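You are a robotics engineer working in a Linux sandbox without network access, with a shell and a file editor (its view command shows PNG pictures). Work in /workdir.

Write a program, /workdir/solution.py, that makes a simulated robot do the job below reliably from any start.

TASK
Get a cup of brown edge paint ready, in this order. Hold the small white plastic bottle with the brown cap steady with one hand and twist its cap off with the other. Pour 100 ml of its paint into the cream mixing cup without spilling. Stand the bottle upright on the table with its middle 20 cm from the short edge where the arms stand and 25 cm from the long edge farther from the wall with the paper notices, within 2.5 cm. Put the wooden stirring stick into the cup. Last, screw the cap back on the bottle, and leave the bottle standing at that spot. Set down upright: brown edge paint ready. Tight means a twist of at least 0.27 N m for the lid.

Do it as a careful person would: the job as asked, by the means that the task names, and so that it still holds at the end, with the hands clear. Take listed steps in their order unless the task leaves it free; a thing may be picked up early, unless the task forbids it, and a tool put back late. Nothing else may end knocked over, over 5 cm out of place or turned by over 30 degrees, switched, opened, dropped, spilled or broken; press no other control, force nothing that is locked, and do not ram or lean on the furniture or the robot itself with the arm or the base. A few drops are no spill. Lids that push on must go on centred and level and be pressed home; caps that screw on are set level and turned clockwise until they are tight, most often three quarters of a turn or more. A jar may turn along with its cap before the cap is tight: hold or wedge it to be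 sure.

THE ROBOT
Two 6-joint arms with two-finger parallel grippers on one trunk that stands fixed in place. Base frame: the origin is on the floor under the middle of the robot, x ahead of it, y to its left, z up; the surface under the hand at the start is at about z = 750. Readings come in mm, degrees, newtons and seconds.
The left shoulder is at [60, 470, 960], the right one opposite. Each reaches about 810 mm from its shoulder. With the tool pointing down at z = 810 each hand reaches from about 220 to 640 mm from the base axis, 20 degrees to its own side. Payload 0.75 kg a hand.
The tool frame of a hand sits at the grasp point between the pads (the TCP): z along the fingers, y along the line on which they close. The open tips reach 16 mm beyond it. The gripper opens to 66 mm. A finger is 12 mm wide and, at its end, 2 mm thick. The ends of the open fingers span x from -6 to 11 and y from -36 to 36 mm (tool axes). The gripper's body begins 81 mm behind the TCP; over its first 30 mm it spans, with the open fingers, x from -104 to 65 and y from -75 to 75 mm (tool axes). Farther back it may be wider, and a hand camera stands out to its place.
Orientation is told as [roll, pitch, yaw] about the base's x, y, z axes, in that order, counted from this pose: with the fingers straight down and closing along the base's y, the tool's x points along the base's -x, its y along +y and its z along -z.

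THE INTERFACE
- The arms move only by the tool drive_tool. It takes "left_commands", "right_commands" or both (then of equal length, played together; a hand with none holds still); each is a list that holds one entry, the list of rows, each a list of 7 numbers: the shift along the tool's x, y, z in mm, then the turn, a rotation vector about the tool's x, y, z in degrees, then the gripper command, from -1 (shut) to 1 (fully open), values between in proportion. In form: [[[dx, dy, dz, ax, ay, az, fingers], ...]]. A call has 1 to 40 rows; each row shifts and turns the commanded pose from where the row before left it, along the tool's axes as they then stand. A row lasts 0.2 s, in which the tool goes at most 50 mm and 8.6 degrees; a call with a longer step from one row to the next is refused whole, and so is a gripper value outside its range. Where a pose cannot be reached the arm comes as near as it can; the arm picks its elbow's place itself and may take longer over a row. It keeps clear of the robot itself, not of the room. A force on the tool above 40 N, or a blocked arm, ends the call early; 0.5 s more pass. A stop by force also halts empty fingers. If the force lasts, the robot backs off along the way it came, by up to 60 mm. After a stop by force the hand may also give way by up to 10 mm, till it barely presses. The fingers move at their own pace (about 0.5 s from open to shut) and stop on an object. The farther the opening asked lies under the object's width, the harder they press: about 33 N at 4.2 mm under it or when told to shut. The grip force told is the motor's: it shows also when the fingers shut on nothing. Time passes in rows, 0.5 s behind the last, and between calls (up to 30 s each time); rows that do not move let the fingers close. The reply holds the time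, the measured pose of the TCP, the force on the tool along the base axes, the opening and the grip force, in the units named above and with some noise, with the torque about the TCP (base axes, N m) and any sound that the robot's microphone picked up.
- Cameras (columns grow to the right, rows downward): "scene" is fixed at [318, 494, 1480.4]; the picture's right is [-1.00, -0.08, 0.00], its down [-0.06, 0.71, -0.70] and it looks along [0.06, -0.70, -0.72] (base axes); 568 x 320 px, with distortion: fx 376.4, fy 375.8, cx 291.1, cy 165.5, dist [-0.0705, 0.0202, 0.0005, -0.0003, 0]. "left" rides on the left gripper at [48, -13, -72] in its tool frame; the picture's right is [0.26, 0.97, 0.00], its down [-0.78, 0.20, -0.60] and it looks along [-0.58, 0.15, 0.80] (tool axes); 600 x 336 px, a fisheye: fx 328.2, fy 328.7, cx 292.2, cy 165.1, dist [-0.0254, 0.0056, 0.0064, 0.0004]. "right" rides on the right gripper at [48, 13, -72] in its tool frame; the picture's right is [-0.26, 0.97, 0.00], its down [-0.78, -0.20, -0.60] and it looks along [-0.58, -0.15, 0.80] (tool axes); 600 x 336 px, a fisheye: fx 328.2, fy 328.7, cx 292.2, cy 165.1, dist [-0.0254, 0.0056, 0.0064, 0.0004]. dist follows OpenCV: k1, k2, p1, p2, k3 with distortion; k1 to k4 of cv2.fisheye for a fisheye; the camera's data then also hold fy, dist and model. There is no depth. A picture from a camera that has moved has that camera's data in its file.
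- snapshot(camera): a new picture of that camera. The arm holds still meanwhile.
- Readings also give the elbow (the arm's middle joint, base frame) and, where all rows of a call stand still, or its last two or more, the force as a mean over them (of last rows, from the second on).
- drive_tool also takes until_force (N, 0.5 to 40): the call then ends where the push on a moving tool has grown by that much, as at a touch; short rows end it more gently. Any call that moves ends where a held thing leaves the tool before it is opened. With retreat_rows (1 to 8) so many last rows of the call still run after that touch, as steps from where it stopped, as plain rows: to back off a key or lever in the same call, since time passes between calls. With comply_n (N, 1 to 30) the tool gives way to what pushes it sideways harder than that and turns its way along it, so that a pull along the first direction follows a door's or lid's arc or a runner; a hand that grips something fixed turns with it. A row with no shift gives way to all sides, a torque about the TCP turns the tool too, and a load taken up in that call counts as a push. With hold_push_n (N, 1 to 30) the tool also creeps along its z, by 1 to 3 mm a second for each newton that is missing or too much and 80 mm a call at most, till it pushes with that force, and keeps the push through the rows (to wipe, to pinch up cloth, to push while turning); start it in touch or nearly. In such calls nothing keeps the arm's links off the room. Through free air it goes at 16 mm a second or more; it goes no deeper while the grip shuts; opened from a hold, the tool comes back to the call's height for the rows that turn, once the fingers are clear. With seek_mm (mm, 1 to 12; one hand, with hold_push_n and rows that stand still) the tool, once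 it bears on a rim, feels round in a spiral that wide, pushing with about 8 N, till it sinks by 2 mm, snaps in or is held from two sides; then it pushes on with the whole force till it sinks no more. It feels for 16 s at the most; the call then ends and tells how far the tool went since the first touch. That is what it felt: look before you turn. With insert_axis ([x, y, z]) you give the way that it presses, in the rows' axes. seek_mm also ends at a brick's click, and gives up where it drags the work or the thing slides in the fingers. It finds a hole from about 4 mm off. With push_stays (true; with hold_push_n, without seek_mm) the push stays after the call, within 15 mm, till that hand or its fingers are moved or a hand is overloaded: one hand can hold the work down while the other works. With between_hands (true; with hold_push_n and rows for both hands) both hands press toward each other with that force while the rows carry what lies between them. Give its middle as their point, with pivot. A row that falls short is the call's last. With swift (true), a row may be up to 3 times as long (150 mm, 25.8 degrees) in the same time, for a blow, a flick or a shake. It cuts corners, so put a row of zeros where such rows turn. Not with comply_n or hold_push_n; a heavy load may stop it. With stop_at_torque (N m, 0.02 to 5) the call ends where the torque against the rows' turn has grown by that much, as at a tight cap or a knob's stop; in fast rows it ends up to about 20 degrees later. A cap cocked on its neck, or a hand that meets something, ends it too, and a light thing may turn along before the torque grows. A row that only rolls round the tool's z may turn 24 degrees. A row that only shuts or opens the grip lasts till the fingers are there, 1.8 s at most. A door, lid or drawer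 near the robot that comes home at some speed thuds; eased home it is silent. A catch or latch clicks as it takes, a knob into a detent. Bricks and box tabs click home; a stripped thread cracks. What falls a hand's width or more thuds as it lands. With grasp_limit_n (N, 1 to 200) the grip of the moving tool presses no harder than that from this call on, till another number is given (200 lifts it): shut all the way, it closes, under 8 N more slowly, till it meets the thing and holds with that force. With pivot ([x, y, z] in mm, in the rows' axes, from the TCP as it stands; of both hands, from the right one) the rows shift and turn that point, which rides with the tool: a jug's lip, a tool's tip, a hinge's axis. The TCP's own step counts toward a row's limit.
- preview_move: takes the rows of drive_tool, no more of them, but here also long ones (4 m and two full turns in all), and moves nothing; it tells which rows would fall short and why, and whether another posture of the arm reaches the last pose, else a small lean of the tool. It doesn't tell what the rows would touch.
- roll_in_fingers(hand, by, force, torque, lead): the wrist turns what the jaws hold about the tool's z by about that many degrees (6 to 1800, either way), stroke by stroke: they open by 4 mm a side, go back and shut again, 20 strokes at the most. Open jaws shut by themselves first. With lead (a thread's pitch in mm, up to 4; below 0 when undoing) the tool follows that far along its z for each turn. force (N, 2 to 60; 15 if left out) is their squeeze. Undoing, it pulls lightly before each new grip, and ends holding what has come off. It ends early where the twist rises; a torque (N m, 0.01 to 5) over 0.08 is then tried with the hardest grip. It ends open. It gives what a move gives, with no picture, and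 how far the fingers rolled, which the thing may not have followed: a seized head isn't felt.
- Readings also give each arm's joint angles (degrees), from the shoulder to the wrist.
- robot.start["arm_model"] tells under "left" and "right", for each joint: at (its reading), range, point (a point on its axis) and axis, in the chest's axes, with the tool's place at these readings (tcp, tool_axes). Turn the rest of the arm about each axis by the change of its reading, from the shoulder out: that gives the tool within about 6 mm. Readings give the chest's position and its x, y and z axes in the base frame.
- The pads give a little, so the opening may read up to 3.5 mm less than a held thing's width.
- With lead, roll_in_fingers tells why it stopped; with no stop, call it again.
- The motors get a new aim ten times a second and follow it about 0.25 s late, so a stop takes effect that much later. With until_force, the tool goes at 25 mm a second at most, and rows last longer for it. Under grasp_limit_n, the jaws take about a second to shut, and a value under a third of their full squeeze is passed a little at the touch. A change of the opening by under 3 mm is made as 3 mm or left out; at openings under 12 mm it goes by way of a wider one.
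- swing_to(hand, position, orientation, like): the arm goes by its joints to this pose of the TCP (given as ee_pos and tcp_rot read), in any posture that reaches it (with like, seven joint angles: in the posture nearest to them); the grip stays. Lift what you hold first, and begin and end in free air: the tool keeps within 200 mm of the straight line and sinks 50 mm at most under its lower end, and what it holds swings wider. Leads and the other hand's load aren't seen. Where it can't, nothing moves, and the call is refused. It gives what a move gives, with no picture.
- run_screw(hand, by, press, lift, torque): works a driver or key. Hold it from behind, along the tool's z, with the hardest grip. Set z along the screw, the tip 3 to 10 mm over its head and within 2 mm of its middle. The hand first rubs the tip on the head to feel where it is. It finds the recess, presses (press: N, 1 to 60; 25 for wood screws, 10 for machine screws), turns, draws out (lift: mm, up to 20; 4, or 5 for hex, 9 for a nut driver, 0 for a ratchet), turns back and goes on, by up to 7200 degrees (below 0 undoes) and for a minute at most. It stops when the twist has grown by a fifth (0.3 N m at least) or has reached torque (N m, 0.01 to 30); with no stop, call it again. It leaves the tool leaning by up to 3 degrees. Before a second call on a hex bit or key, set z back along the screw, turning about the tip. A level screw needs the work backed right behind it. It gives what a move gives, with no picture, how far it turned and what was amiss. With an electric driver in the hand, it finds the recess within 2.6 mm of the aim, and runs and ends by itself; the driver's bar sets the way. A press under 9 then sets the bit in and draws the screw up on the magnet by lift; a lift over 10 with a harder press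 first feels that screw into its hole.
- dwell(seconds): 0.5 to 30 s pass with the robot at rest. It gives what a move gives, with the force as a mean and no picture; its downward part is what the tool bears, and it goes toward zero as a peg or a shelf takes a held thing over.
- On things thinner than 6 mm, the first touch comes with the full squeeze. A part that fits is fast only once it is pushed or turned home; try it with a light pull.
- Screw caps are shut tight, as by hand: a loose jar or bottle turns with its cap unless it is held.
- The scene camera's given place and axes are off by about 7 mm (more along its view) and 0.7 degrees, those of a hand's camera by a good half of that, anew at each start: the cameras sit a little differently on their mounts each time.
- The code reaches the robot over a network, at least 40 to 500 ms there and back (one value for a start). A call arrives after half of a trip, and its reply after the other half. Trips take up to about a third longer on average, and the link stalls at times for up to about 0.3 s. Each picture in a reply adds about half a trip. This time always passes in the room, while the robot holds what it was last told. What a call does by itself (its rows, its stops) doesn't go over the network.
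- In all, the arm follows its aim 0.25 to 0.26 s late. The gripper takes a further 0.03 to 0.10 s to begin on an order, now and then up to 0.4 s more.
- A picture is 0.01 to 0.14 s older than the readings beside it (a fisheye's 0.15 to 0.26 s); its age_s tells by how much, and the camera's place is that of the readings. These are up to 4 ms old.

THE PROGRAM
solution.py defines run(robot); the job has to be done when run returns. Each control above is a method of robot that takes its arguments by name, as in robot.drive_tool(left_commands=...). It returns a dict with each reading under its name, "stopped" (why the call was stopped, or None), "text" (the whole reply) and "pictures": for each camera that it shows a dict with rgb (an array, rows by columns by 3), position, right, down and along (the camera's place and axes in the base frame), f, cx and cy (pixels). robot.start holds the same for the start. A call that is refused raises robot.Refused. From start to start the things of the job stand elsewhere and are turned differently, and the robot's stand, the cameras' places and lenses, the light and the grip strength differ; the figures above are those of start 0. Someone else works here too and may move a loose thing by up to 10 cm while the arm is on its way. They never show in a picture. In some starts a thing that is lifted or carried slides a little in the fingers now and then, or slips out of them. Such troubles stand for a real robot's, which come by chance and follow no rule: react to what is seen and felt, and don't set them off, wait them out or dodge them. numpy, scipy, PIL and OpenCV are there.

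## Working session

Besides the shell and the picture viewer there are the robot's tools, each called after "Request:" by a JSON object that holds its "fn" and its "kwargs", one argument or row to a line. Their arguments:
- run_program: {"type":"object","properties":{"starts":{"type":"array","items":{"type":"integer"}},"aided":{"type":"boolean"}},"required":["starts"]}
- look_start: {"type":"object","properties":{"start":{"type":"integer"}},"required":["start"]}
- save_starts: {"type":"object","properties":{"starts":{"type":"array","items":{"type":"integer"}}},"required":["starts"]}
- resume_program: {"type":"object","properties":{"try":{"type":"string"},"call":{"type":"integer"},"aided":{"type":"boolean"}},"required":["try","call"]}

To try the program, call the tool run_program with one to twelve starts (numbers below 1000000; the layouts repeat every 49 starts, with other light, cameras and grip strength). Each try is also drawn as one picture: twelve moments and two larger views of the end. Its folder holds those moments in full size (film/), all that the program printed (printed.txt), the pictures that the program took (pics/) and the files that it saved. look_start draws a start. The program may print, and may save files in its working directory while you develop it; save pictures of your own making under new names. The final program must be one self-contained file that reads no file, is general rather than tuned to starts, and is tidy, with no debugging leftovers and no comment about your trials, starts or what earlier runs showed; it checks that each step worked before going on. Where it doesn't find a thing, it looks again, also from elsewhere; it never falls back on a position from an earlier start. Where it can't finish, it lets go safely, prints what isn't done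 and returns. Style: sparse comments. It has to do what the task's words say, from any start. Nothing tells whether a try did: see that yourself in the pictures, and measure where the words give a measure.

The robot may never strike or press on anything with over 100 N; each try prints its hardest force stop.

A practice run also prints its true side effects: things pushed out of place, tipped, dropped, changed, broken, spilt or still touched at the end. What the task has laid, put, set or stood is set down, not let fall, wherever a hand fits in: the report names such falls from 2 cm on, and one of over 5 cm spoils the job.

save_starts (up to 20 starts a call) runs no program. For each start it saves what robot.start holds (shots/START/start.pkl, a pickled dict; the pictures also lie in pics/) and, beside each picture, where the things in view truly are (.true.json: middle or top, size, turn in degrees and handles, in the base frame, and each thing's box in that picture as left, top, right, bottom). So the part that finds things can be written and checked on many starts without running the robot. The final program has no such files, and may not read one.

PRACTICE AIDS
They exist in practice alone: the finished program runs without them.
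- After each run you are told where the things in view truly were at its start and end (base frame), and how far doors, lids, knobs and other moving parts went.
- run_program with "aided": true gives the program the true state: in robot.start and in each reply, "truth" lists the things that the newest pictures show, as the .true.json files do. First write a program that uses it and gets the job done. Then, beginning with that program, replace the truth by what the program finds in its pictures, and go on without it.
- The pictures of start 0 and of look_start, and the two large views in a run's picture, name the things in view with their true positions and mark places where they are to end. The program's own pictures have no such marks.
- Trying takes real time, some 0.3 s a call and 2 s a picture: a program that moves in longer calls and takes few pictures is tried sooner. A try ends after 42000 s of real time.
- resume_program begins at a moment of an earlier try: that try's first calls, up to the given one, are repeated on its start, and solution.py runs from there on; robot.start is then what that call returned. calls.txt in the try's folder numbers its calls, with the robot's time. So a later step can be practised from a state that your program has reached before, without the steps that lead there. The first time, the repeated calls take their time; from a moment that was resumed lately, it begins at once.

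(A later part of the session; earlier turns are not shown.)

```bash
cd /workdir; ls -la . dev; wc -l dev/*.py; cat dev/motion.py
```

```text
.:
total 52
drwxr-xr-x   8 agent agent  4096 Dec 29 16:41 .
drwxr-xr-x  22 root  root   4096 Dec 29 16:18 ..
drwxr-xr-x   3 agent agent  4096 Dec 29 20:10 dev
drwxr-xr-x   2 agent agent  4096 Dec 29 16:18 pics
drwxr-xr-x  13 agent agent  4096 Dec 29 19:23 runs
drwxr-xr-x 102 agent agent  4096 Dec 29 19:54 shots
-rw-r--r--   1 agent agent 19337 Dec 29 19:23 solution.py
drwxr-xr-x   3 agent agent  4096 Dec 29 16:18 start0
drwxr-xr-x   2 agent agent  4096 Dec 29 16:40 view

dev:
total 188
drwxr-xr-x 3 agent agent  4096 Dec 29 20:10 .
drwxr-xr-x 8 agent agent  4096 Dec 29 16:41 ..
-rw-r--r-- 1 agent agent   796 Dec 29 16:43 an1.py
-rw-r--r-- 1 agent agent  3162 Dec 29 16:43 base.py
-rw-r--r-- 1 agent agent  1633 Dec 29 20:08 body.py
-rw-r--r-- 1 agent agent  1324 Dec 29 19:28 env.py
-rw-r--r-- 1 agent agent  3760 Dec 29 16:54 fing.py
-rw-r--r-- 1 agent agent  7412 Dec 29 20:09 job.py
-rw-r--r-- 1 agent agent  1209 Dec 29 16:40 lib.py
-rw-r--r-- 1 agent agent  1450 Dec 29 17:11 logw.py
-rw-r--r-- 1 agent agent   733 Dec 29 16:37 lst.py
-rw-r--r-- 1 agent agent   605 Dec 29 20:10 m2.py
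-rw-r--r-- 1 agent agent  2611 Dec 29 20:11 mock.py
-rw-r--r-- 1 agent agent   534 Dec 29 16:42 mos.py
-rw-r--r-- 1 agent agent 11963 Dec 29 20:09 motion.py
drwxr-xr-x 2 agent agent  4096 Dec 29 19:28 old
-rw-r--r-- 1 agent agent  1128 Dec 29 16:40 ov.py
-rw-r--r-- 1 agent agent  4700 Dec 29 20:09 plan.py
-rw-r--r-- 1 agent agent   211 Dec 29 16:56 pr.sh
-rw-r--r-- 1 agent agent 13651 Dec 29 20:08 shapes.py
-rw-r--r-- 1 agent agent 19914 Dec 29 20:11 steps.py
-rw-r--r-- 1 agent agent   418 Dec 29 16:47 t1.py
-rw-r--r-- 1 agent agent   987 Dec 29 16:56 t2.py
-rw-r--r-- 1 agent agent   581 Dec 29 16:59 t3.py
-rw-r--r-- 1 agent agent  2006 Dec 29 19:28 t4.py
-rw-r--r-- 1 agent agent   964 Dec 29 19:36 t5.py
-rw-r--r-- 1 agent agent  1171 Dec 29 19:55 t6.py
-rw-r--r-- 1 agent agent  1382 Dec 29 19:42 t7.py
-rw-r--r-- 1 agent agent   945 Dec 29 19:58 t8.py
-rw-r--r-- 1 agent agent  1230 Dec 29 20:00 t9.py
-rw-r--r-- 1 agent agent  7724 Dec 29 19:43 vision.py
-rw-r--r-- 1 agent agent  1975 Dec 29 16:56 x3.py
-rw-r--r-- 1 agent agent  3059 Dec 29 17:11 x4.py
-rw-r--r-- 1 agent agent  2409 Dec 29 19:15 x5.py
-rw-r--r-- 1 agent agent   772 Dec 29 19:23 x6.py
    14 dev/an1.py
    62 dev/base.py
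    40 dev/body.py
    24 dev/env.py
    63 dev/fing.py
   146 dev/job.py
    27 dev/lib.py
    28 dev/logw.py
    12 dev/lst.py
    10 dev/m2.py
    46 dev/mock.py
    11 dev/mos.py
   276 dev/motion.py
    19 dev/ov.py
    88 dev/plan.py
   264 dev/shapes.py
   373 dev/steps.py
    10 dev/t1.py
    18 dev/t2.py
     9 dev/t3.py
    32 dev/t4.py
    16 dev/t5.py
    17 dev/t6.py
    26 dev/t7.py
    16 dev/t8.py
    19 dev/t9.py
   155 dev/vision.py
    34 dev/x3.py
    56 dev/x4.py
    39 dev/x5.py
    15 dev/x6.py
  1965 total
import itertools
import math

import cv2
import numpy as np

UP = np.array([0.0, 0.0, 1.0])
DOWN = np.diag([-1.0, 1.0, -1.0])


def rot(v):
    return cv2.Rodrigues(np.radians(np.asarray(v, float)))[0]


def rotvec(R):
    w = np.array([R[2, 1] - R[1, 2], R[0, 2] - R[2, 0], R[1, 0] - R[0, 1]]) / 2
    s, c = np.linalg.norm(w), (np.trace(R) - 1) / 2
    if s < 1e-4 and c < 0:
        return np.degrees(cv2.Rodrigues(R)[0].ravel())
    return w * math.degrees(math.atan2(s, c)) / max(s, 1e-12)


def rx(a):
    c, s = math.cos(math.radians(a)), math.sin(math.radians(a))
    return np.array([[1, 0, 0], [0, c, -s], [0, s, c]])


def ry(a):
    c, s = math.cos(math.radians(a)), math.sin(math.radians(a))
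    return np.array([[c, 0, s], [0, 1, 0], [-s, 0, c]])


def rz(a):
    c, s = math.cos(math.radians(a)), math.sin(math.radians(a))
    return np.array([[c, -s, 0], [s, c, 0], [0, 0, 1]])


def unit(v):
    v = np.asarray(v, float)
    return v / np.maximum(np.linalg.norm(v, axis=-1, keepdims=True), 1e-12)


def norm(v):
    return float(np.linalg.norm(v))


def between(a, b):
    """The least turn that takes direction a to direction b."""
    w = np.cross(a, b)
    return rot(unit(w) * math.degrees(math.atan2(norm(w), a @ b)))


def bearing(v):
    return math.degrees(math.atan2(v[1], v[0]))


def aim(heading, pitch, roll=0.0):
    """Tool axes with z toward heading, pitched down, and the camera underneath."""
    return rz(heading) @ ry(pitch - 90) @ DOWN @ rz(roll)


def wrap(a):
    return (a + 180.0) % 360.0 - 180.0


class Stuck(Exception):
    pass


class Arm:
    FLANGE = np.array([[0.0, 0, 1], [0, 1, 0], [-1, 0, 0]])
    UPPER, FORE, HAND, CRANK = 305.9, 300.0, 200.0, 11.31
    LOW = np.array([-172.0, -100, 16, -172, -102, -172])
    HIGH = np.array([172.0, 68, 170, 172, 123, 172])
    LAG = np.array([[-0.15, -0.55, -0.65, -0.25, 0.05, -0.25], [0.15, 1.6, 0.35, 0.25, 0.5, 0.25]])
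    SPREAD = np.array([0.25, 1.1, 0.5, 0.3, 0.5, 0.3])
    FINE = np.array([0.05, 0.07, 0.1, 0.2, 0.2, 0.2])

    def __init__(self, robot, name):
        self.robot, self.name = robot, name
        self.sign = np.array([-1, 1, 1, -1, 1, -1]) if name == "left" else np.ones(6)
        self.shoulder = np.array([60.0, 470.0 if name == "left" else -470.0, 960.0])
        self.fingers, self.lag = 1.0, self.LAG.copy()
        self.other, self.holds, self.load, self.skew = None, None, np.zeros((0, 4)), np.eye(3)
        self.read(robot.start)
        self.resync()

    def fk(self, q):
        turn = rz(q[0])
        elbow = self.shoulder + self.UPPER * (turn @ ry(q[1] + self.CRANK - 90))[:, 0]
        fore = turn @ ry(q[1] + q[2] - 90)
        R = fore @ rx(q[3]) @ ry(q[4]) @ rx(q[5]) @ self.FLANGE
        return elbow + self.FORE * fore[:, 0] + self.HAND * R[:, 2], R

    def ik(self, p, R, near, limits=True):
        d = p - self.HAND * R[:, 2] - self.shoulder
        flat, far = math.hypot(d[0], d[1]), np.linalg.norm(d)
        c = (far**2 - self.UPPER**2 - self.FORE**2) / (2 * self.UPPER * self.FORE)
        if abs(c) > 1 and limits:
            return None
        bend = math.acos(max(-1, min(1, c)))
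        rise = math.atan2(d[2], flat) + math.atan2(self.FORE * math.sin(bend), self.UPPER + self.FORE * math.cos(bend))
        arm = [math.degrees(math.atan2(d[1], d[0])), 90 - self.CRANK - math.degrees(rise), math.degrees(bend) + self.CRANK]
        W = (rz(arm[0]) @ ry(arm[1] + arm[2] - 90)).T @ R @ self.FLANGE.T
        b = math.degrees(math.acos(max(-1, min(1, W[0, 0]))))
        a, c = math.degrees(math.atan2(W[1, 0], -W[2, 0])), math.degrees(math.atan2(W[0, 1], W[0, 2]))
        best = None
        for wrist in ((a, b, c), (a + 180, -b, c + 180)):
            q = np.array([*arm, *wrist])
            q[[3, 5]] = near[[3, 5]] + wrap(q[[3, 5]] - near[[3, 5]])
            if best is None or np.abs(q - near)[3:].sum() < np.abs(best - near)[3:].sum():
                best = q
        if limits and ((best < self.LOW).any() or (best > self.HIGH).any()):
            return None
        return best

    def balls(self, q=None, width=None):
        q = self.q if q is None else q
        p, R = self.fk(q)
        elbow = self.shoulder + self.UPPER * (rz(q[0]) @ ry(q[1] + self.CRANK - 90))[:, 0]
        hand = hand_balls(self.width if width is None else width, np.sign(self.shoulder[1]))
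        return np.vstack([chain(p - self.HAND * R[:, 2], elbow, [32, 38, 42, 32, 28, 28, 32, 42]),
                          chain(elbow, self.shoulder, [42, 40, 36, 36, 36, 45]), placed(np.vstack([hand, self.load]), p, R)])

    def strain(self, path):
        """A cost for nearing a straight wrist, a straight elbow or a joint's end."""
        q = np.array(path)
        ends = np.maximum(0, 9 - np.minimum(q - self.LOW, self.HIGH - q)).sum(1)
        return float((np.maximum(0, 22 - np.abs(q[:, 4])) + 0.6 * np.maximum(0, 45 - q[:, 2]) + 2 * ends).max())

    def traces(self, poses, start):
        """Joint paths through the poses: onward from start, or else one for each posture of the wrist."""
        firsts = [start]
        if start is None:
            q = self.ik(*poses[0], np.zeros(6), limits=False)
            firsts = [wrap(q), wrap(q * [1, 1, 1, 1, -1, 1] + [0, 0, 0, 180, 0, 180])]
        for q in firsts:
            path = []
            for p, R in poses:
                q, last = self.ik(p, R, q), q
                if q is None or np.abs(q - last).max() > 70:
                    break
                path.append(q)
            else:
                yield path

    def detours(self, q):
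        """Joint paths to q, more or less raised, on which the wrist is only straightened while it does not turn."""
        if self.goal[4] * q[4] > 200 or np.abs(q - self.goal)[[3, 5]].max() < 25:
            yield [self.goal, q]
        for raised in itertools.product((0, 12, 25, 40), repeat=2):
            ends = np.array([self.goal, q]) - np.outer(raised, [0, 1, 0, 0, 0, 0])
            side, spare = np.sign(ends[:, 4]), np.maximum(np.abs(ends[:, 4]) - 20, 0)
            ends[:, 1], ends[:, 4] = np.maximum(ends[:, 1], -70), side * (20 + spare)
            if side[0] == side[1]:
                yield [self.goal, *ends, q]
            for share in (spare[0] / max(spare.sum(), 1), 0, 1) if side[0] != side[1] else ():
                middle = np.tile(ends[0] + share * (ends[1] - ends[0]), (2, 1))
                middle[:, 4] = 20 * side
                yield [self.goal, ends[0], *middle, ends[1], q]

    def read(self, reply):
        n = self.name
        self.reply = reply
        roll, pitch, yaw = reply[n + "_tcp_rot"]
        self.p, self.R = np.array(reply[n + "_ee_pos"], float), rz(yaw) @ ry(pitch) @ rx(roll) @ DOWN
        self.joints = np.delete(np.array(reply[n + "_joint angles"], float), 2) * self.sign
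        self.q = self.ik(self.p, self.R, self.joints, limits=False)
        self.width = reply[n + "_grip_width"]
        self.force = np.array(reply.get(n + "_mean force", reply[n + "_ft_force"]), float)  #D

    def call(self, control, **arguments):
        reply = getattr(self.robot, control)(**arguments)
        self.read(reply)
        self.other.read(reply)

    def resync(self):
        self.cmd, self.goal = self.q.copy(), self.q.copy()

    def rows(self, path):
        rows, last = [], self.cmd
        for q in path:
            (p, R), (p1, R1) = self.fk(last), self.fk(q)
            n = int(max(np.linalg.norm(p1 - p) / 46, np.linalg.norm(rotvec(R.T @ R1)) / 8.3)) + 1
            for between in np.linspace(last, q, n + 1)[1:]:
                p1, R1 = self.fk(between)
                rows.append([*map(float, R.T @ (p1 - p)), *map(float, rotvec(R.T @ R1)), float(self.fingers)])
                p, R = p1, R1
            last = q
        return rows

    def play(self, path, **options):
        """Run a path of joint commands; tells why it was stopped, if it was."""
        rows = self.rows(path)
        for i in range(0, len(rows), 40):
            self.call("drive_tool", **{self.name + "_commands": [rows[i:i + 40]]}, **options)
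            if self.reply["stopped"]:
                self.resync()
                return self.reply["stopped"]
        self.cmd = np.array(path[-1])
        if np.abs(self.cmd - self.q).max() > 25:
            self.cmd, self.goal = [self.ik(*self.fk(q), self.q, limits=False) for q in (self.cmd, self.goal)]
        return None

    def pace(self, points, speed, turn):
        """Resample a chain of joint positions into rows, easing in and out."""
        points = np.array(points)
        fine = np.vstack([np.linspace(a, b, max(2, int(np.abs(b - a).max() / 2) + 2))[:-1]
                          for a, b in zip(points, points[1:])] + [points[-1:]])
        poses = [self.fk(q) for q in fine]
        cost = [max(np.linalg.norm(b[0] - a[0]) / speed, np.linalg.norm(rotvec(a[1].T @ b[1])) / turn,
                    np.abs(qb - qa).max() / 9, 1e-6) for a, b, qa, qb in zip(poses, poses[1:], fine, fine[1:])]
        along = np.r_[0, np.cumsum(cost)]
        n = int(math.ceil(along[-1])) + (2 if along[-1] > 0.6 else 0)
        steps = np.minimum(np.minimum(np.arange(1, n + 1), np.arange(n, 0, -1)) / 2.5, 1)
        at = np.cumsum(steps) / steps.sum() * along[-1]
        return np.array([np.interp(at, along, fine[:, j]) for j in range(6)]).T

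    def line(self, q, p, R):
        p0, R0 = self.fk(q)
        turn = rotvec(R0.T @ R)
        n = int(max(np.linalg.norm(p - p0) / 8, np.linalg.norm(turn) / 3)) + 1
        path = [q]
        for t in np.arange(1, n + 1) / n:
            q = self.ik(p0 + t * (p - p0), R0 @ rot(t * turn), q)
            if q is None:
                return None
            path.append(q)
        return path

    def drive(self, path, free=True, **options):
        """Lead each joint by the lag that its friction causes, and in free air learn that lag."""
        at, command, way, commands = self.q, self.cmd, np.zeros(6), []
        turned = at
        for q in path:
            step = np.sign(q - at) * (np.abs(q - at) > self.FINE)
            turned = np.where(step * way < 0, at, turned)
            way, at = np.where(step != 0, step, way), np.where(step != 0, q, at)
            command = np.where(step > 0, q - self.lag[0], np.where(step < 0, q - self.lag[1], command))
            commands.append(command)
        self.goal = np.array(path[-1])
        stopped = self.play(commands, **options)
        if free and not stopped:
            short = at - self.q
            stuck = (self.q - turned) * way < 0.05
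            change = np.where(stuck, way * np.maximum(np.abs(short), 0.08 * (self.LAG[1] - self.LAG[0])), 0.7 * short)
            self.lag = np.clip(self.lag - change * [way > 0, way < 0], self.LAG - self.SPREAD, self.LAG + self.SPREAD)
        return stopped

    def follow(self, points, speed=30.0, turn=6.0, **options):
        return self.drive(self.pace([self.goal, *points], speed, turn), **options)

    def go(self, p, R=None, settle=0.0, **options):
        path = self.line(self.goal, np.asarray(p, float), self.fk(self.goal)[1] if R is None else R)
        if path is None:
            raise Stuck(f"the {self.name} hand cannot reach {np.round(p)}")
        stopped = self.follow(path[1:], **options)
        if settle and not stopped:
            self.settle(settle)
        return stopped

    def settle(self, tolerance=1.0, tries=5):
        p, R = self.fk(self.goal)
        for _ in range(tries):
            if np.linalg.norm(self.p - p) < tolerance and np.linalg.norm(rotvec(R.T @ self.R)) < 0.6 * tolerance:
                break
            self.drive([self.goal])

    def relax(self):
        """Command the middle of each joint's friction band, so that the arm does not creep."""
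        self.play([self.q - self.lag.mean(0)])
        self.goal = self.q.copy()

    def grip(self, opening, rows=1, **options):
        self.fingers = float(np.clip(opening / 33.0 - 1, -1, 1))
        return self.play([self.cmd] * rows, **options)
```

```bash
cd /workdir; cat dev/body.py dev/vision.py
```

```text
BODY_BALLS = 25


def hand_balls(width, side):
    """Balls (x, y, z, radius) that cover a gripper, in its tool frame."""
    finger = [(3, 2, 11, 5.5), (3, 4.5, 1, 8.5), *[(3 + s * x, y, z, r) for s in (1, -1) for x, y, z, r in
                                                    ((5, 8, -12, 9), (10, 12, -26, 11), (16, 17, -44, 14), (14, 19, -62, 14))]]
    body = [*[(0, y, -87, 23) for y in (-58, -32, 0, 32, 58)], (0, 0, -105, 35), (-85, 0, -108, 33), (-50, 0, -112, 20),
            (54, -13 * side, -80, 16), (0, 0, -145, 32), (0, 0, -190, 32)]
    return np.array(body + [(x, s * (width / 2 + y), z, r) for s in (1, -1) for x, y, z, r in finger], float)


def placed(balls, p, R):
    return np.c_[balls[:, :3] @ R.T + p, balls[:, 3]]


def chain(a, b, radii):
    return np.c_[np.linspace(a, b, len(radii)), radii]


def bottle_balls(mouth, axis):
    depths, radii = np.array([[7, 22, 50, 68, 88, 108, 128], [17, 19, 29, 30, 30, 30, 31]])
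    return np.c_[mouth - np.outer(depths, axis), radii]


def post_gap(balls, top, radius):
    out, above = np.linalg.norm(balls[:, :2] - top[:2], axis=1) - radius, balls[:, 2] - top[2]
    return (np.hypot(np.maximum(out, 0), np.maximum(above, 0)) + np.minimum(np.maximum(out, above), 0) - balls[:, 3]).min()


def ball_gap(a, b):
    return (np.linalg.norm(a[:, None, :3] - b[:, :3], axis=-1) - a[:, 3:] - b[:, 3]).min()


def in_sight(eye, P, balls):
    rays, centres = P - eye, balls[:, :3] - eye
    share = np.clip(rays @ centres.T / (rays * rays).sum(1)[:, None], 0, 1)
    return (np.linalg.norm(share[..., None] * rays[:, None] - centres, axis=-1) > balls[:, 3]).all(1)


class View:
    """A picture with its camera model and the distance of whatever hides part of it."""

    def __init__(self, picture, shift=(0, 0, 0), turn=(0, 0, 0)):
        self.rgb = picture["rgb"].astype(np.float32)
        self.grey = np.log(self.rgb.mean(-1) + 20)
        self.size = np.array(self.rgb.shape[1::-1])
        u, _, vt = np.linalg.svd([picture["right"], picture["down"], picture["along"]])
        self.R = rot(turn) @ u @ vt
        self.eye = np.array(picture["position"], float) + np.asarray(shift, float) @ u @ vt
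        self.f, self.c = np.array([picture["f"], picture["fy"]]), np.array([picture["cx"], picture["cy"]])
        self.dist, self.fisheye = np.array(picture["dist"], float), picture["model"] == "fisheye"
        self.depth = np.full(self.rgb.shape[:2], 1e4, np.float32)

    def bend(self, t):
        k, s = self.dist, t * t
        if self.fisheye:
            return t * (1 + s * (k[0] + s * (k[1] + s * (k[2] + s * k[3]))))
        return t * (1 + s * (k[0] + s * (k[1] + s * k[4])))

    def project(self, P):
        q = (np.asarray(P, float) - self.eye) @ self.R.T
        r = np.maximum(np.hypot(q[..., 0], q[..., 1]), 1e-9)
        t = np.minimum(np.arctan2(r, q[..., 2]), 1.5 if self.fisheye else 0.95)
        return q[..., :2] * (self.bend(t if self.fisheye else np.tan(t)) / r)[..., None] * self.f + self.c

    def sample(self, uv, image=None, how=cv2.INTER_LINEAR):
        image = self.rgb if image is None else image
        flat = np.asarray(uv, np.float32).reshape(-1, 2)
        places = np.resize(flat, (len(flat) // 1000 + 1, 1000, 2))
        out = cv2.remap(image, places, None, how, borderMode=cv2.BORDER_REPLICATE)
        return out.reshape(-1, *image.shape[2:])[:len(flat)].reshape(*np.shape(uv)[:-1], *image.shape[2:])

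    def sees(self, P, uv=None):
        uv = self.project(P) if uv is None else uv
        free = self.sample(uv, self.depth, cv2.INTER_NEAREST) > np.linalg.norm(P - self.eye, axis=-1)
        return free & ((uv > 2) & (uv < self.size - 3)).all(-1)

    def hide_hull(self, P, distance=0.0):
        cover = np.zeros(self.depth.shape, np.uint8)
        cv2.fillConvexPoly(cover, cv2.convexHull(np.round(self.project(P)).astype(np.int32)), 1)
        self.depth[(cover > 0) & (self.depth > distance)] = distance

    def hide_balls(self, balls):
        turn = np.linspace(0, 2 * np.pi, 12, endpoint=False)[:, None]
        for ball in balls:
            ray = ball[:3] - self.eye
            if ray @ self.R[2] > ball[3]:
                a, b = across(unit(ray))
                self.hide_hull(ball[:3] + ball[3] * (np.cos(turn) * a + np.sin(turn) * b), np.linalg.norm(ray))

    def colour(self, P):
        """The median colour at those points that are in sight."""
        seen = self.sees(P)
        return np.median(self.sample(self.project(P))[seen], 0) + 8 if seen.any() else np.full(3, np.nan)

    def grain(self, blur):
        """The direction of the edges, as cosine and sine of twice the gradient's angle."""
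        r, g, b = np.moveaxis(np.log(cv2.GaussianBlur(self.rgb, (0, 0), blur) + 20), -1, 0)
        gy, gx = np.gradient(np.stack([(r + g + b) / 3, 1.5 * (r - b), r + b - 2 * g]), axis=(1, 2))
        xx, yy, xy = (gx * gx).sum(0), (gy * gy).sum(0), (gx * gy).sum(0)
        return (np.stack([xx - yy, 2 * xy], -1) / (xx + yy + (0.018 / blur) ** 2)[..., None]).astype(np.float32)


def across(axis):
    a = unit(np.cross(axis, [1.0, 0, 0] if abs(axis[0]) < 0.8 else [0, 1.0, 0]))
    return a, np.cross(axis, a)


def lean(axis, x):
    a, b = across(axis)
    return unit(axis + math.radians(x[0]) * a + math.radians(x[1]) * b)


def grid(centre, half, step):
    axes = [np.arange(-(h // s), h // s + 1) * s for h, s in zip(half, np.broadcast_to(step, 3))]
    return np.asarray(centre, float) + np.stack(np.meshgrid(*axes), -1).reshape(-1, 3)


# An outline is (points, tangents, points just inside, kinds); a kind tells what the edge looks like.
DARK_IN, LIGHT_IN, ANY, LIGHT_LINE, DARK_LINE = range(5)


def join(*outlines):
    return tuple(np.concatenate(parts, -2) for parts in zip(*outlines))


def segment(a, b, inward, n, kind):
    P = np.linspace(a, b, n)
    return P, np.tile(unit(P[-1] - P[0]), (n, 1)), P + inward, np.full((n, 1), kind)


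def contrast(profile, kinds):
    """How well each step of the colour profiles across an outline looks like its kind of edge."""
    profile = profile + 20
    grey = profile.mean(-1)
    level = grey.mean(1, keepdims=True)
    rise = (grey[:, 5:-1] - grey[:, 1:-5]) / level
    tint = profile / grey[..., None]
    tint = np.linalg.norm(tint[:, 5:-1] - tint[:, 1:-5], axis=-1)
    line = (grey[:, 3:-3] - (grey[:, 6:] + grey[:, :-6]) / 2) / level
    return 100 * np.choose(kinds, [rise, -rise, np.hypot(rise, 2.5 * tint), line, -line])


def fit(view, outline, x, sigma, reaches, centre=None, floor=3.0):
    """Fit outline(x) to the picture's edges. Gives x and, by point, whether it met an edge and whether it is in sight."""
    x = np.array(x, float)
    centre, sigma = x.copy() if centre is None else np.array(centre, float), np.asarray(sigma, float)
    for reach in reaches:
        P, T, inner, kinds = outline(x)
        uv = view.project(P)
        normal = unit(view.project(P + 0.1 * T) - uv)[:, ::-1] * [1, -1]
        normal *= np.where(((uv - view.project(inner)) * normal).sum(1) < 0, -1, 1)[:, None]
        steps = np.arange(-reach - 3, reach + 3.1, 0.5)
        strength = contrast(view.sample(uv[:, None] + normal[:, None] * steps[:, None]), kinds)
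        steps = steps[3:-3]
        k = 3 + np.argmax((strength * np.exp(-0.5 * (steps / reach) ** 2))[:, 3:-3], 1)
        i = np.arange(len(k))
        for _ in range(2):
            k = k + (strength[i, k + 1] > strength[i, k]) - (strength[i, k - 1] > strength[i, k]).astype(int)
        a, b, c = strength[i, k - 1], strength[i, k], strength[i, k + 1]
        found = steps[k] + 0.25 * np.clip((c - a) / np.maximum(2 * b - a - c, 1e-6), -1, 1)
        seen = view.sees(P, uv) & view.sees(P, uv + normal * found[:, None])
        valid = seen & (b > floor)
        J = np.stack([((view.project(outline(x + 0.02 * e)[0]) - uv) * normal).sum(1) / 0.02 for e in np.eye(len(x))], 1)
        step = np.zeros(len(x))
        for spread in np.geomspace(max(reach / 2, 0.7), max(reach / 6, 0.6), 6):
            w = 4 * valid * np.clip(b / (3 * floor), 0, 1) / (1 + ((found - J @ step) / spread) ** 2) ** 2
            step = np.linalg.solve(J.T * w @ J + np.diag(sigma**-2.0), J.T * w @ found + (centre - x) / sigma**2)
        x += step
    return x, valid & (np.abs(found - J @ step) < 1.0), seen


def search(view, outline, places, step, count):
    """The few places, well apart, at which the outline runs most nearly along the picture's edges."""
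    uv = view.project(places)
    places = places[((uv > -60) & (uv < view.size + 60)).all(1)]
    if not len(places):
        return []
    pixels = step * view.f[0] / np.median(np.linalg.norm(places - view.eye, axis=1))
    grain, scores = view.grain(max(0.8, pixels / 2.5)), []
    for i in range(0, len(places), 2000):
        P, T = outline(places[i:i + 2000])[:2]
        uv = view.project(P)
        u, v = np.moveaxis(unit(view.project(P + 0.3 * T) - uv), -1, 0)
        edges, seen = view.sample(uv, grain), view.sees(P, uv)
        agree = edges[..., 0] * (v * v - u * u) - edges[..., 1] * 2 * u * v
        scores.append((agree * seen).sum(1) / (0.5 * seen.sum(1) + 0.5 * seen.shape[1]))
    scores, best = np.concatenate(scores), []
    while len(best) < count and scores.max() > 0.1:
        best.append(places[scores.argmax()])
        scores[np.linalg.norm(places - best[-1], axis=1) < 3.1 * step] = 0
    return best
```

```bash
cd /workdir; cat dev/shapes.py
```

```text
class Lathe:
    """Outlines of a round thing as seen from eye; heights count along axis from origin, which may be many places."""

    def __init__(self, origin, axis, eye):
        self.origin, self.axis = np.asarray(origin, float)[..., None, :], np.asarray(axis, float)
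        self.high = (eye - self.origin) @ self.axis
        flat = eye - self.origin - self.high[..., None] * self.axis
        self.off = np.maximum(np.linalg.norm(flat, axis=-1), 1e-6)
        self.near = flat / self.off[..., None]
        self.side = np.cross(self.axis, self.near)

    def spoke(self, angle):
        return np.cos(angle)[..., None] * self.near + np.sin(angle)[..., None] * self.side

    def limb(self, r, h, flare=0.0):
        return np.arccos(np.clip((r + flare * (self.high - h)) / self.off, -0.995, 0.995))

    def arc(self, r, h, first, last, n, kind=ANY):
        angle = first + (last - first) * (np.arange(n) + 0.5) / n
        middle, spoke = self.origin + h * self.axis, self.spoke(angle)
        P = middle + r * spoke
        return P, self.spoke(angle + np.pi / 2), P - 0.05 * r * spoke, np.full((*P.shape[:-1], 1), kind)

    def near_arc(self, r, h, n, kind=ANY, share=1.0):
        return self.arc(r, h, -share * self.limb(r, h), share * self.limb(r, h), n, kind)

    def far_arc(self, r, h, n, kind=ANY):
        return self.arc(r, h, self.limb(r, h), 2 * np.pi - self.limb(r, h), n, kind)

    def walls(self, r0, h0, r1, h1, n, kind=ANY):
        flare = (r1 - r0) / (h1 - h0)
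        spoke = self.spoke(self.limb(r0, h0, flare) * np.repeat([1, -1], n))
        t = np.tile((np.arange(n) + 0.5) / n, 2)[:, None]
        middle = self.origin + (h0 + t * (h1 - h0)) * self.axis
        P = middle + (r0 + t * (r1 - r0)) * spoke
        return P, self.axis + flare * spoke, middle, np.full((*P.shape[:-1], 1), kind)


# The bottle's heights count from its mouth, the cup's from its rim, the cap's from its middle.
TABLE, BOTTLE, CUP = 750.0, 148.0, 90.0
PLATFORM = np.array([[-200.0, -620, 767], [172, 620, 833]])
CAP_SEAT, CUP_FLOOR = -5.0, 2.5


def cap_outline(lathe, h=0.0):
    if np.median(lathe.high) < h + 8:
        return join(lathe.walls(16.5, h - 7, 16.5, h + 5, 6), lathe.near_arc(16.0, h + 8, 14))
    return join(lathe.far_arc(16.1, h + 7.8, 26), lathe.walls(16.5, h - 8, 16.5, h + 6, 4))


def ring_outline(lathe, fine):
    if not fine:
        return lathe.near_arc(15.8, -17.6, 16, DARK_LINE, 0.9)
    up = 1 if np.median(lathe.high) > -17.6 else -1
    return join(lathe.near_arc(16.4, -17.6 - 0.6 * up, 24, DARK_IN), lathe.near_arc(14.0, -17.6 + 0.9 * up, 24, LIGHT_IN, 0.9))


def body_outline(lathe):
    parts = [lathe.walls(28, -146, 28, -47, 12), lathe.walls(27.4, -42, 15.4, -22, 5)]
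    if np.median(lathe.high) > 30 + np.median(lathe.off):
        parts[1] = lathe.arc(27.6, -44, lathe.limb(28, -44), lathe.limb(28, -44) + 0.7, 5)
        parts.append(lathe.arc(27.6, -44, -lathe.limb(28, -44), -lathe.limb(28, -44) - 0.7, 5))
    if np.median(lathe.high) > -100:
        parts.append(lathe.near_arc(27.5, -148, 8))
    return join(*parts)


def bottle_outline(mouth, axis, eye, capped):
    lathe = Lathe(mouth, axis, eye)
    high, off = np.median(lathe.high), np.median(lathe.off)
    close = math.hypot(high, off) < 170
    if capped:
        edge = lathe.near_arc(16.4, -18.2, 14, DARK_IN, 0.9)
        return join(cap_outline(lathe, CAP_SEAT), edge, body_outline(lathe))
    if high > 0.3 * off:
        neck = join(lathe.near_arc(13.0, 0, 16, DARK_IN), lathe.far_arc(13.7, 0, 12), lathe.walls(14, -15, 14, -1, 3))
    else:
        neck = join(lathe.walls(14, -15, 14, -1, 5), lathe.near_arc(14, 0, 10))
    return join(ring_outline(lathe, close and abs(high) > 0.4 * off), neck, body_outline(lathe))


def cup_outline(rim, axis, eye):
    lathe = Lathe(rim, axis, eye)
    return join(lathe.far_arc(35.0, 0, 30), lathe.near_arc(33.5, 0, 20, DARK_IN, 0.9),
                lathe.walls(28, -90, 35, 0, 10), lathe.near_arc(28, -90, 12))


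def stick_outline(x, z=TABLE + 3.5):
    along, side = rz(x[2])[:, 0], rz(x[2])[:, 1]
    middle = np.array([x[0], x[1], z])
    return join(*[segment(middle + s * 7 * side - 66 * along, middle + s * 7 * side + 66 * along, -s * side, 16, ANY) for s in (1, -1)],
                *[segment(middle + s * 75 * along - 3 * side, middle + s * 75 * along + 3 * side, -s * along, 4, ANY) for s in (1, -1)])


def corner_outline(x):
    corner, long, short = np.array([x[0], x[1], TABLE]), rz(x[2]), rz(x[3])
    return join(segment(corner + 10 * long[:, 0], corner + 220 * long[:, 0], -long[:, 1], 40, LIGHT_IN),
                segment(corner - 10 * short[:, 1], corner - 220 * short[:, 1], short[:, 0], 40, LIGHT_IN))


FINGER_EDGES = (((6.5, 0.2, 16.4), (-0.4, 0.2, 16.5), 8), ((-2.5, 0.47, 13.9), (-19.84, 5.18, -35), 20),
                ((8.77, 3.31, 14), (15.65, 17.78, -20), 20))
FINGER = np.array([(-2, 0, 17), (8, 0, 17), (9, 4, 17), (-21, 4.5, -35), (17, 19, -20), (22, 30, -50), (-30, 30, -55), (-30, 7, -55)])


def calibrate_mount(picture, p, R, width):
    """Where a hand camera truly sits, from the edges of the fingers: its shift, its turn and the share of edges met."""
    view = View(picture)
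    P, T, inner, kinds = join(*[segment(np.add(a, [0, width / 2, 0]) * [1, s, 1], np.add(b, [0, width / 2, 0]) * [1, s, 1], 0, n, DARK_IN)
                                for s in (1, -1) for a, b, n in FINGER_EDGES])
    inner = np.sign(P * [0, 1, 0]) * (width / 2 + 3) + [3, 0, 0]
    P, T, inner = P @ R.T + p, T @ R.T, inner @ R.T + p
    uv = view.project(P)
    normal = unit(view.project(P + 0.1 * T) - uv)[:, ::-1] * [1, -1]
    normal *= 2 * np.sign(((uv - view.project(inner)) * normal).sum(1))[:, None]
    grey = cv2.GaussianBlur(np.log(view.rgb.mean(-1) + 15), (0, 0), 1.2)
    shifts = grid(0, [15] * 3, 1.25)
    shifts = shifts[np.linalg.norm(shifts, axis=1) < 16]
    uv = view.project(P - shifts[:, None])
    best = np.clip(view.sample(uv + normal, grey) - view.sample(uv - normal, grey), -0.1, 0.4).mean(1).argmax()

    def outline(x):
        return (P - view.eye - x[:3]) @ rot(x[3:]) + view.eye, T, (inner - view.eye - x[:3]) @ rot(x[3:]) + view.eye, kinds

    x, met, seen = fit(view, outline, [*shifts[best], 0, 0, 0], [8, 8, 8, 0.5, 0.5, 0.5], (6, 4, 3, 3), np.zeros(6), 8.0)
    return view.R @ x[:3], -view.R @ x[3:], met.sum() / max(seen.sum(), 1)


def find_round(view, outline, places, step, axis, check, tilt=2.5, count=5):
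    """The place and axis at which a round thing's outline fits best, or None."""
    best, most = None, 0.5
    free = np.ptp(places[:, 2]) / 2 + (4.0 if view.fisheye else 0.3)
    for place in search(view, lambda P: outline(P, axis, view.eye), places, step, count):
        pixels = step * view.f[0] / np.linalg.norm(place - view.eye)
        x, met, seen = fit(view, lambda x: outline(x[:3], lean(axis, x[3:]), view.eye), [*place, 0, 0],
                           [20, 20, free, *[tilt if view.fisheye else 0.5] * 2], (max(3, round(1.5 * pixels)), 3, 2, 2))
        share = met.sum() / (0.7 * seen.sum() + 0.3 * len(seen))
        if share > most and check(Lathe(x[:3], lean(axis, x[3:]), view.eye)):
            best, most = (x[:3], lean(axis, x[3:])), share
    find_round.share = most
    return best


def is_brown(colour, white):
    r, g, b = colour / white
    return bool(g < 0.7 and r > 1.05 * g and r > 1.05 * b and g > 0.8 * b)


def find_bottle(view, places, step, capped, axis=UP, tilt=2.5):
    def check(lathe):
        white = view.colour(lathe.near_arc(21, -32, 9, share=0.7)[0])
        if capped:
            return is_brown(view.colour(lathe.near_arc(16.5, CAP_SEAT + 2, 9, share=0.7)[0]), white)
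        return not view.colour(lathe.near_arc(15.8, -17.6, 9, share=0.7)[0]).mean() > 0.93 * white.mean()

    return find_round(view, lambda P, a, eye: bottle_outline(P, a, eye, capped), places, step, axis, check, tilt)


def find_cup(view, places, step):
    def check(lathe):
        wall = view.colour(lathe.far_arc(32, -10, 12)[0])
        return bool(wall.mean() > 0.3 * np.percentile(view.rgb, 95) and wall.max() < 1.6 * wall.min())

    return find_round(view, cup_outline, places, step, UP, check)


def plan_view(view, centre, half, step, z):
    """The picture laid flat at height z, with rows along y and columns along x, and which of it is in sight."""
    x, y = np.meshgrid(*[np.arange(c - half, c + half + 0.1, step) for c in centre[:2]])
    P = np.stack([x, y, np.full(x.shape, z)], -1)
    return P, view.sample(view.project(P)), view.sees(P)


def find_stick(view, centre, half, allowed):
    """The stick's middle and heading, as x, y and degrees, or None."""
    P, rgb, seen = plan_view(view, centre, half, 2.0, TABLE + 3)
    warm = np.log((rgb[..., 0] + 15) / (rgb[..., 2] + 15))
    ground = cv2.medianBlur(np.clip(128 + 100 * warm, 0, 255).astype(np.uint8), 25) / 100.0 - 1.28
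    warm = (np.clip(warm - ground, 0, 0.3) * seen * (rgb[..., 1] > 0.55 * rgb[..., 0])).astype(np.float32)
    u, v = np.meshgrid(*[np.arange(-50, 51) * 2.0] * 2)
    candidates = []
    for heading in range(0, 180, 4):
        a, b = np.abs(np.tensordot(rz(heading)[:2, :2].T, [u, v], 1))
        core, around = (a < 74) & (b < 5.5), (a < 98) & (b < 20) & ((a > 79) | (b > 11))
        score = cv2.filter2D(warm, -1, (core / core.sum() - 1.5 * around / around.sum()).astype(np.float32)) * allowed(P)
        candidates.append((score.max(), *P.reshape(-1, 3)[score.argmax(), :2], heading))
    score, *x = max(candidates)
    x, met, seen = fit(view, stick_outline, x, [6, 6, 3], (5 if view.fisheye else 2, 3, 2))
    find_stick.share = score, met.sum() / (0.7 * seen.sum() + 0.3 * len(seen))
    return x if score > 0.05 and met.sum() > 0.4 * (0.7 * seen.sum() + 0.3 * len(seen)) else None


def line_scores(view, P, outward, signed=True):
    """How sharp a step of brightness runs along each row of points P; a signed one is darker outward."""
    uv = view.project(P)
    normal = unit(np.gradient(uv, axis=-2))[..., ::-1] * [1, -1]
    pixels = ((view.project(P + outward) - uv) * normal).sum(-1, keepdims=True)
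    normal *= np.sign(pixels) * np.maximum(1.2, 0.6 * np.abs(pixels))
    a, b, c, d = [view.sample(uv + t * normal, view.grey) for t in (-3, -1, 1, 3)]
    beside = np.maximum(np.abs(a - b), np.abs(c - d))
    step = (b - c - beside / 2) / 0.3 if signed else (np.abs(b - c) - beside) / 0.08
    return (np.clip(step, 0, 1) * (view.sees(P, uv) & view.sees(P, uv + 2 * normal))).sum(-1)


def lines(x, y, z):
    return np.stack(np.broadcast_arrays(x, y, z), -1)


def hide_platform(view):
    """The platform's front runs beside the table's edge and must not be taken for it."""
    front = PLATFORM[1, 0]
    x, z = front + np.arange(-28, 29.0), PLATFORM[0 if view.eye[0] > front else 1, 2]
    score = line_scores(view, lines(x[:, None], np.arange(-600, 601, 8.0), z), [-1, 0, 0])
    peaks = (score > max(0.45 * score.max(), 8)) & (score >= np.roll(score, -1))
    front = x[peaks.argmax()] + 8 if peaks.any() and not view.fisheye else front + 5
    for y in np.arange(PLATFORM[0, 1], PLATFORM[1, 1], 40):
        view.hide_hull(np.array(list(itertools.product((60, front), (y, y + 42), PLATFORM[:, 2]))))


def find_corner(view, guess, reach, step, headings):
    """The table's heading, the corner of its near short and left long edge, and how well each of the two shows."""
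    offsets, run = np.arange(-reach, reach + 0.1, step)[:, None], np.arange(0, 400 if view.fisheye else 700, 8.0)
    best = []
    for heading in headings:
        R = rz(heading)
        # Seen toward the robot, the steel mirrors the dark platform, so that edge may be the darker side.
        short = line_scores(view, lines(offsets, -run, 0) @ R.T + guess, -step * R[:, 0], view.eye[0] < 400)
        long = line_scores(view, lines(run, offsets, 0) @ R.T + guess, step * R[:, 1])
        corner = guess + R @ [offsets[short.argmax(), 0], offsets[long.argmax(), 0], 0]
        best.append((heading, corner, np.array([short.max(), long.max()])))
    return max(best, key=lambda found: np.sqrt(found[2]).sum())


def cup_radius(level):
    return 26.5 + 7 * level / CUP


def millilitres(level):
    a, b = cup_radius(CUP_FLOOR), cup_radius(level)
    return math.pi * (level - CUP_FLOOR) * (a * a + a * b + b * b) / 3000


def paint_level(view, rim, axis):
    """The height above the table at which the cup's far wall meets the paint, or None where that is not in sight."""
    lathe, levels = Lathe(rim, axis, view.eye), np.arange(CUP_FLOOR, 70, 0.25)
    spokes = lathe.spoke(np.radians(np.arange(110, 251, 4.0)))
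    P = rim + (levels - CUP)[:, None, None] * axis + cup_radius(levels)[:, None, None] * spokes
    ray = view.eye - P
    through = P + ray * (((rim - P) @ axis) / (ray @ axis))[..., None] - rim
    seen = view.sees(P) & (np.linalg.norm(through, axis=-1) < 31.5)
    if seen[len(levels) // 2].sum() < 10:
        return None
    red = cv2.GaussianBlur(np.log((view.rgb[..., 0] + 20) / (view.rgb[..., 1] + 20)), (0, 0), 0.8)
    red -= np.median(view.sample(view.project(lathe.far_arc(33, -8, 30)[0]), red))
    above, below = [view.sample(view.project(P + s * axis), 3 * red - view.grey) for s in (1.8, -1.8)]
    painted = np.clip(view.sample(view.project(P - 5 * axis), red) / 0.12, 0, 1)
    score = (np.clip(below - above, 0, 0.9) * painted * seen).sum(1) / np.maximum(seen.sum(1), 12)
    paint_level.last = score.max(), seen[score.argmax()].sum()
    if score.max() < 0.12:
        return CUP_FLOOR
    weight = np.maximum(score - 0.6 * score.max(), 0) * (np.abs(levels - levels[score.argmax()]) < 4)
    return float(weight @ levels / weight.sum())
```

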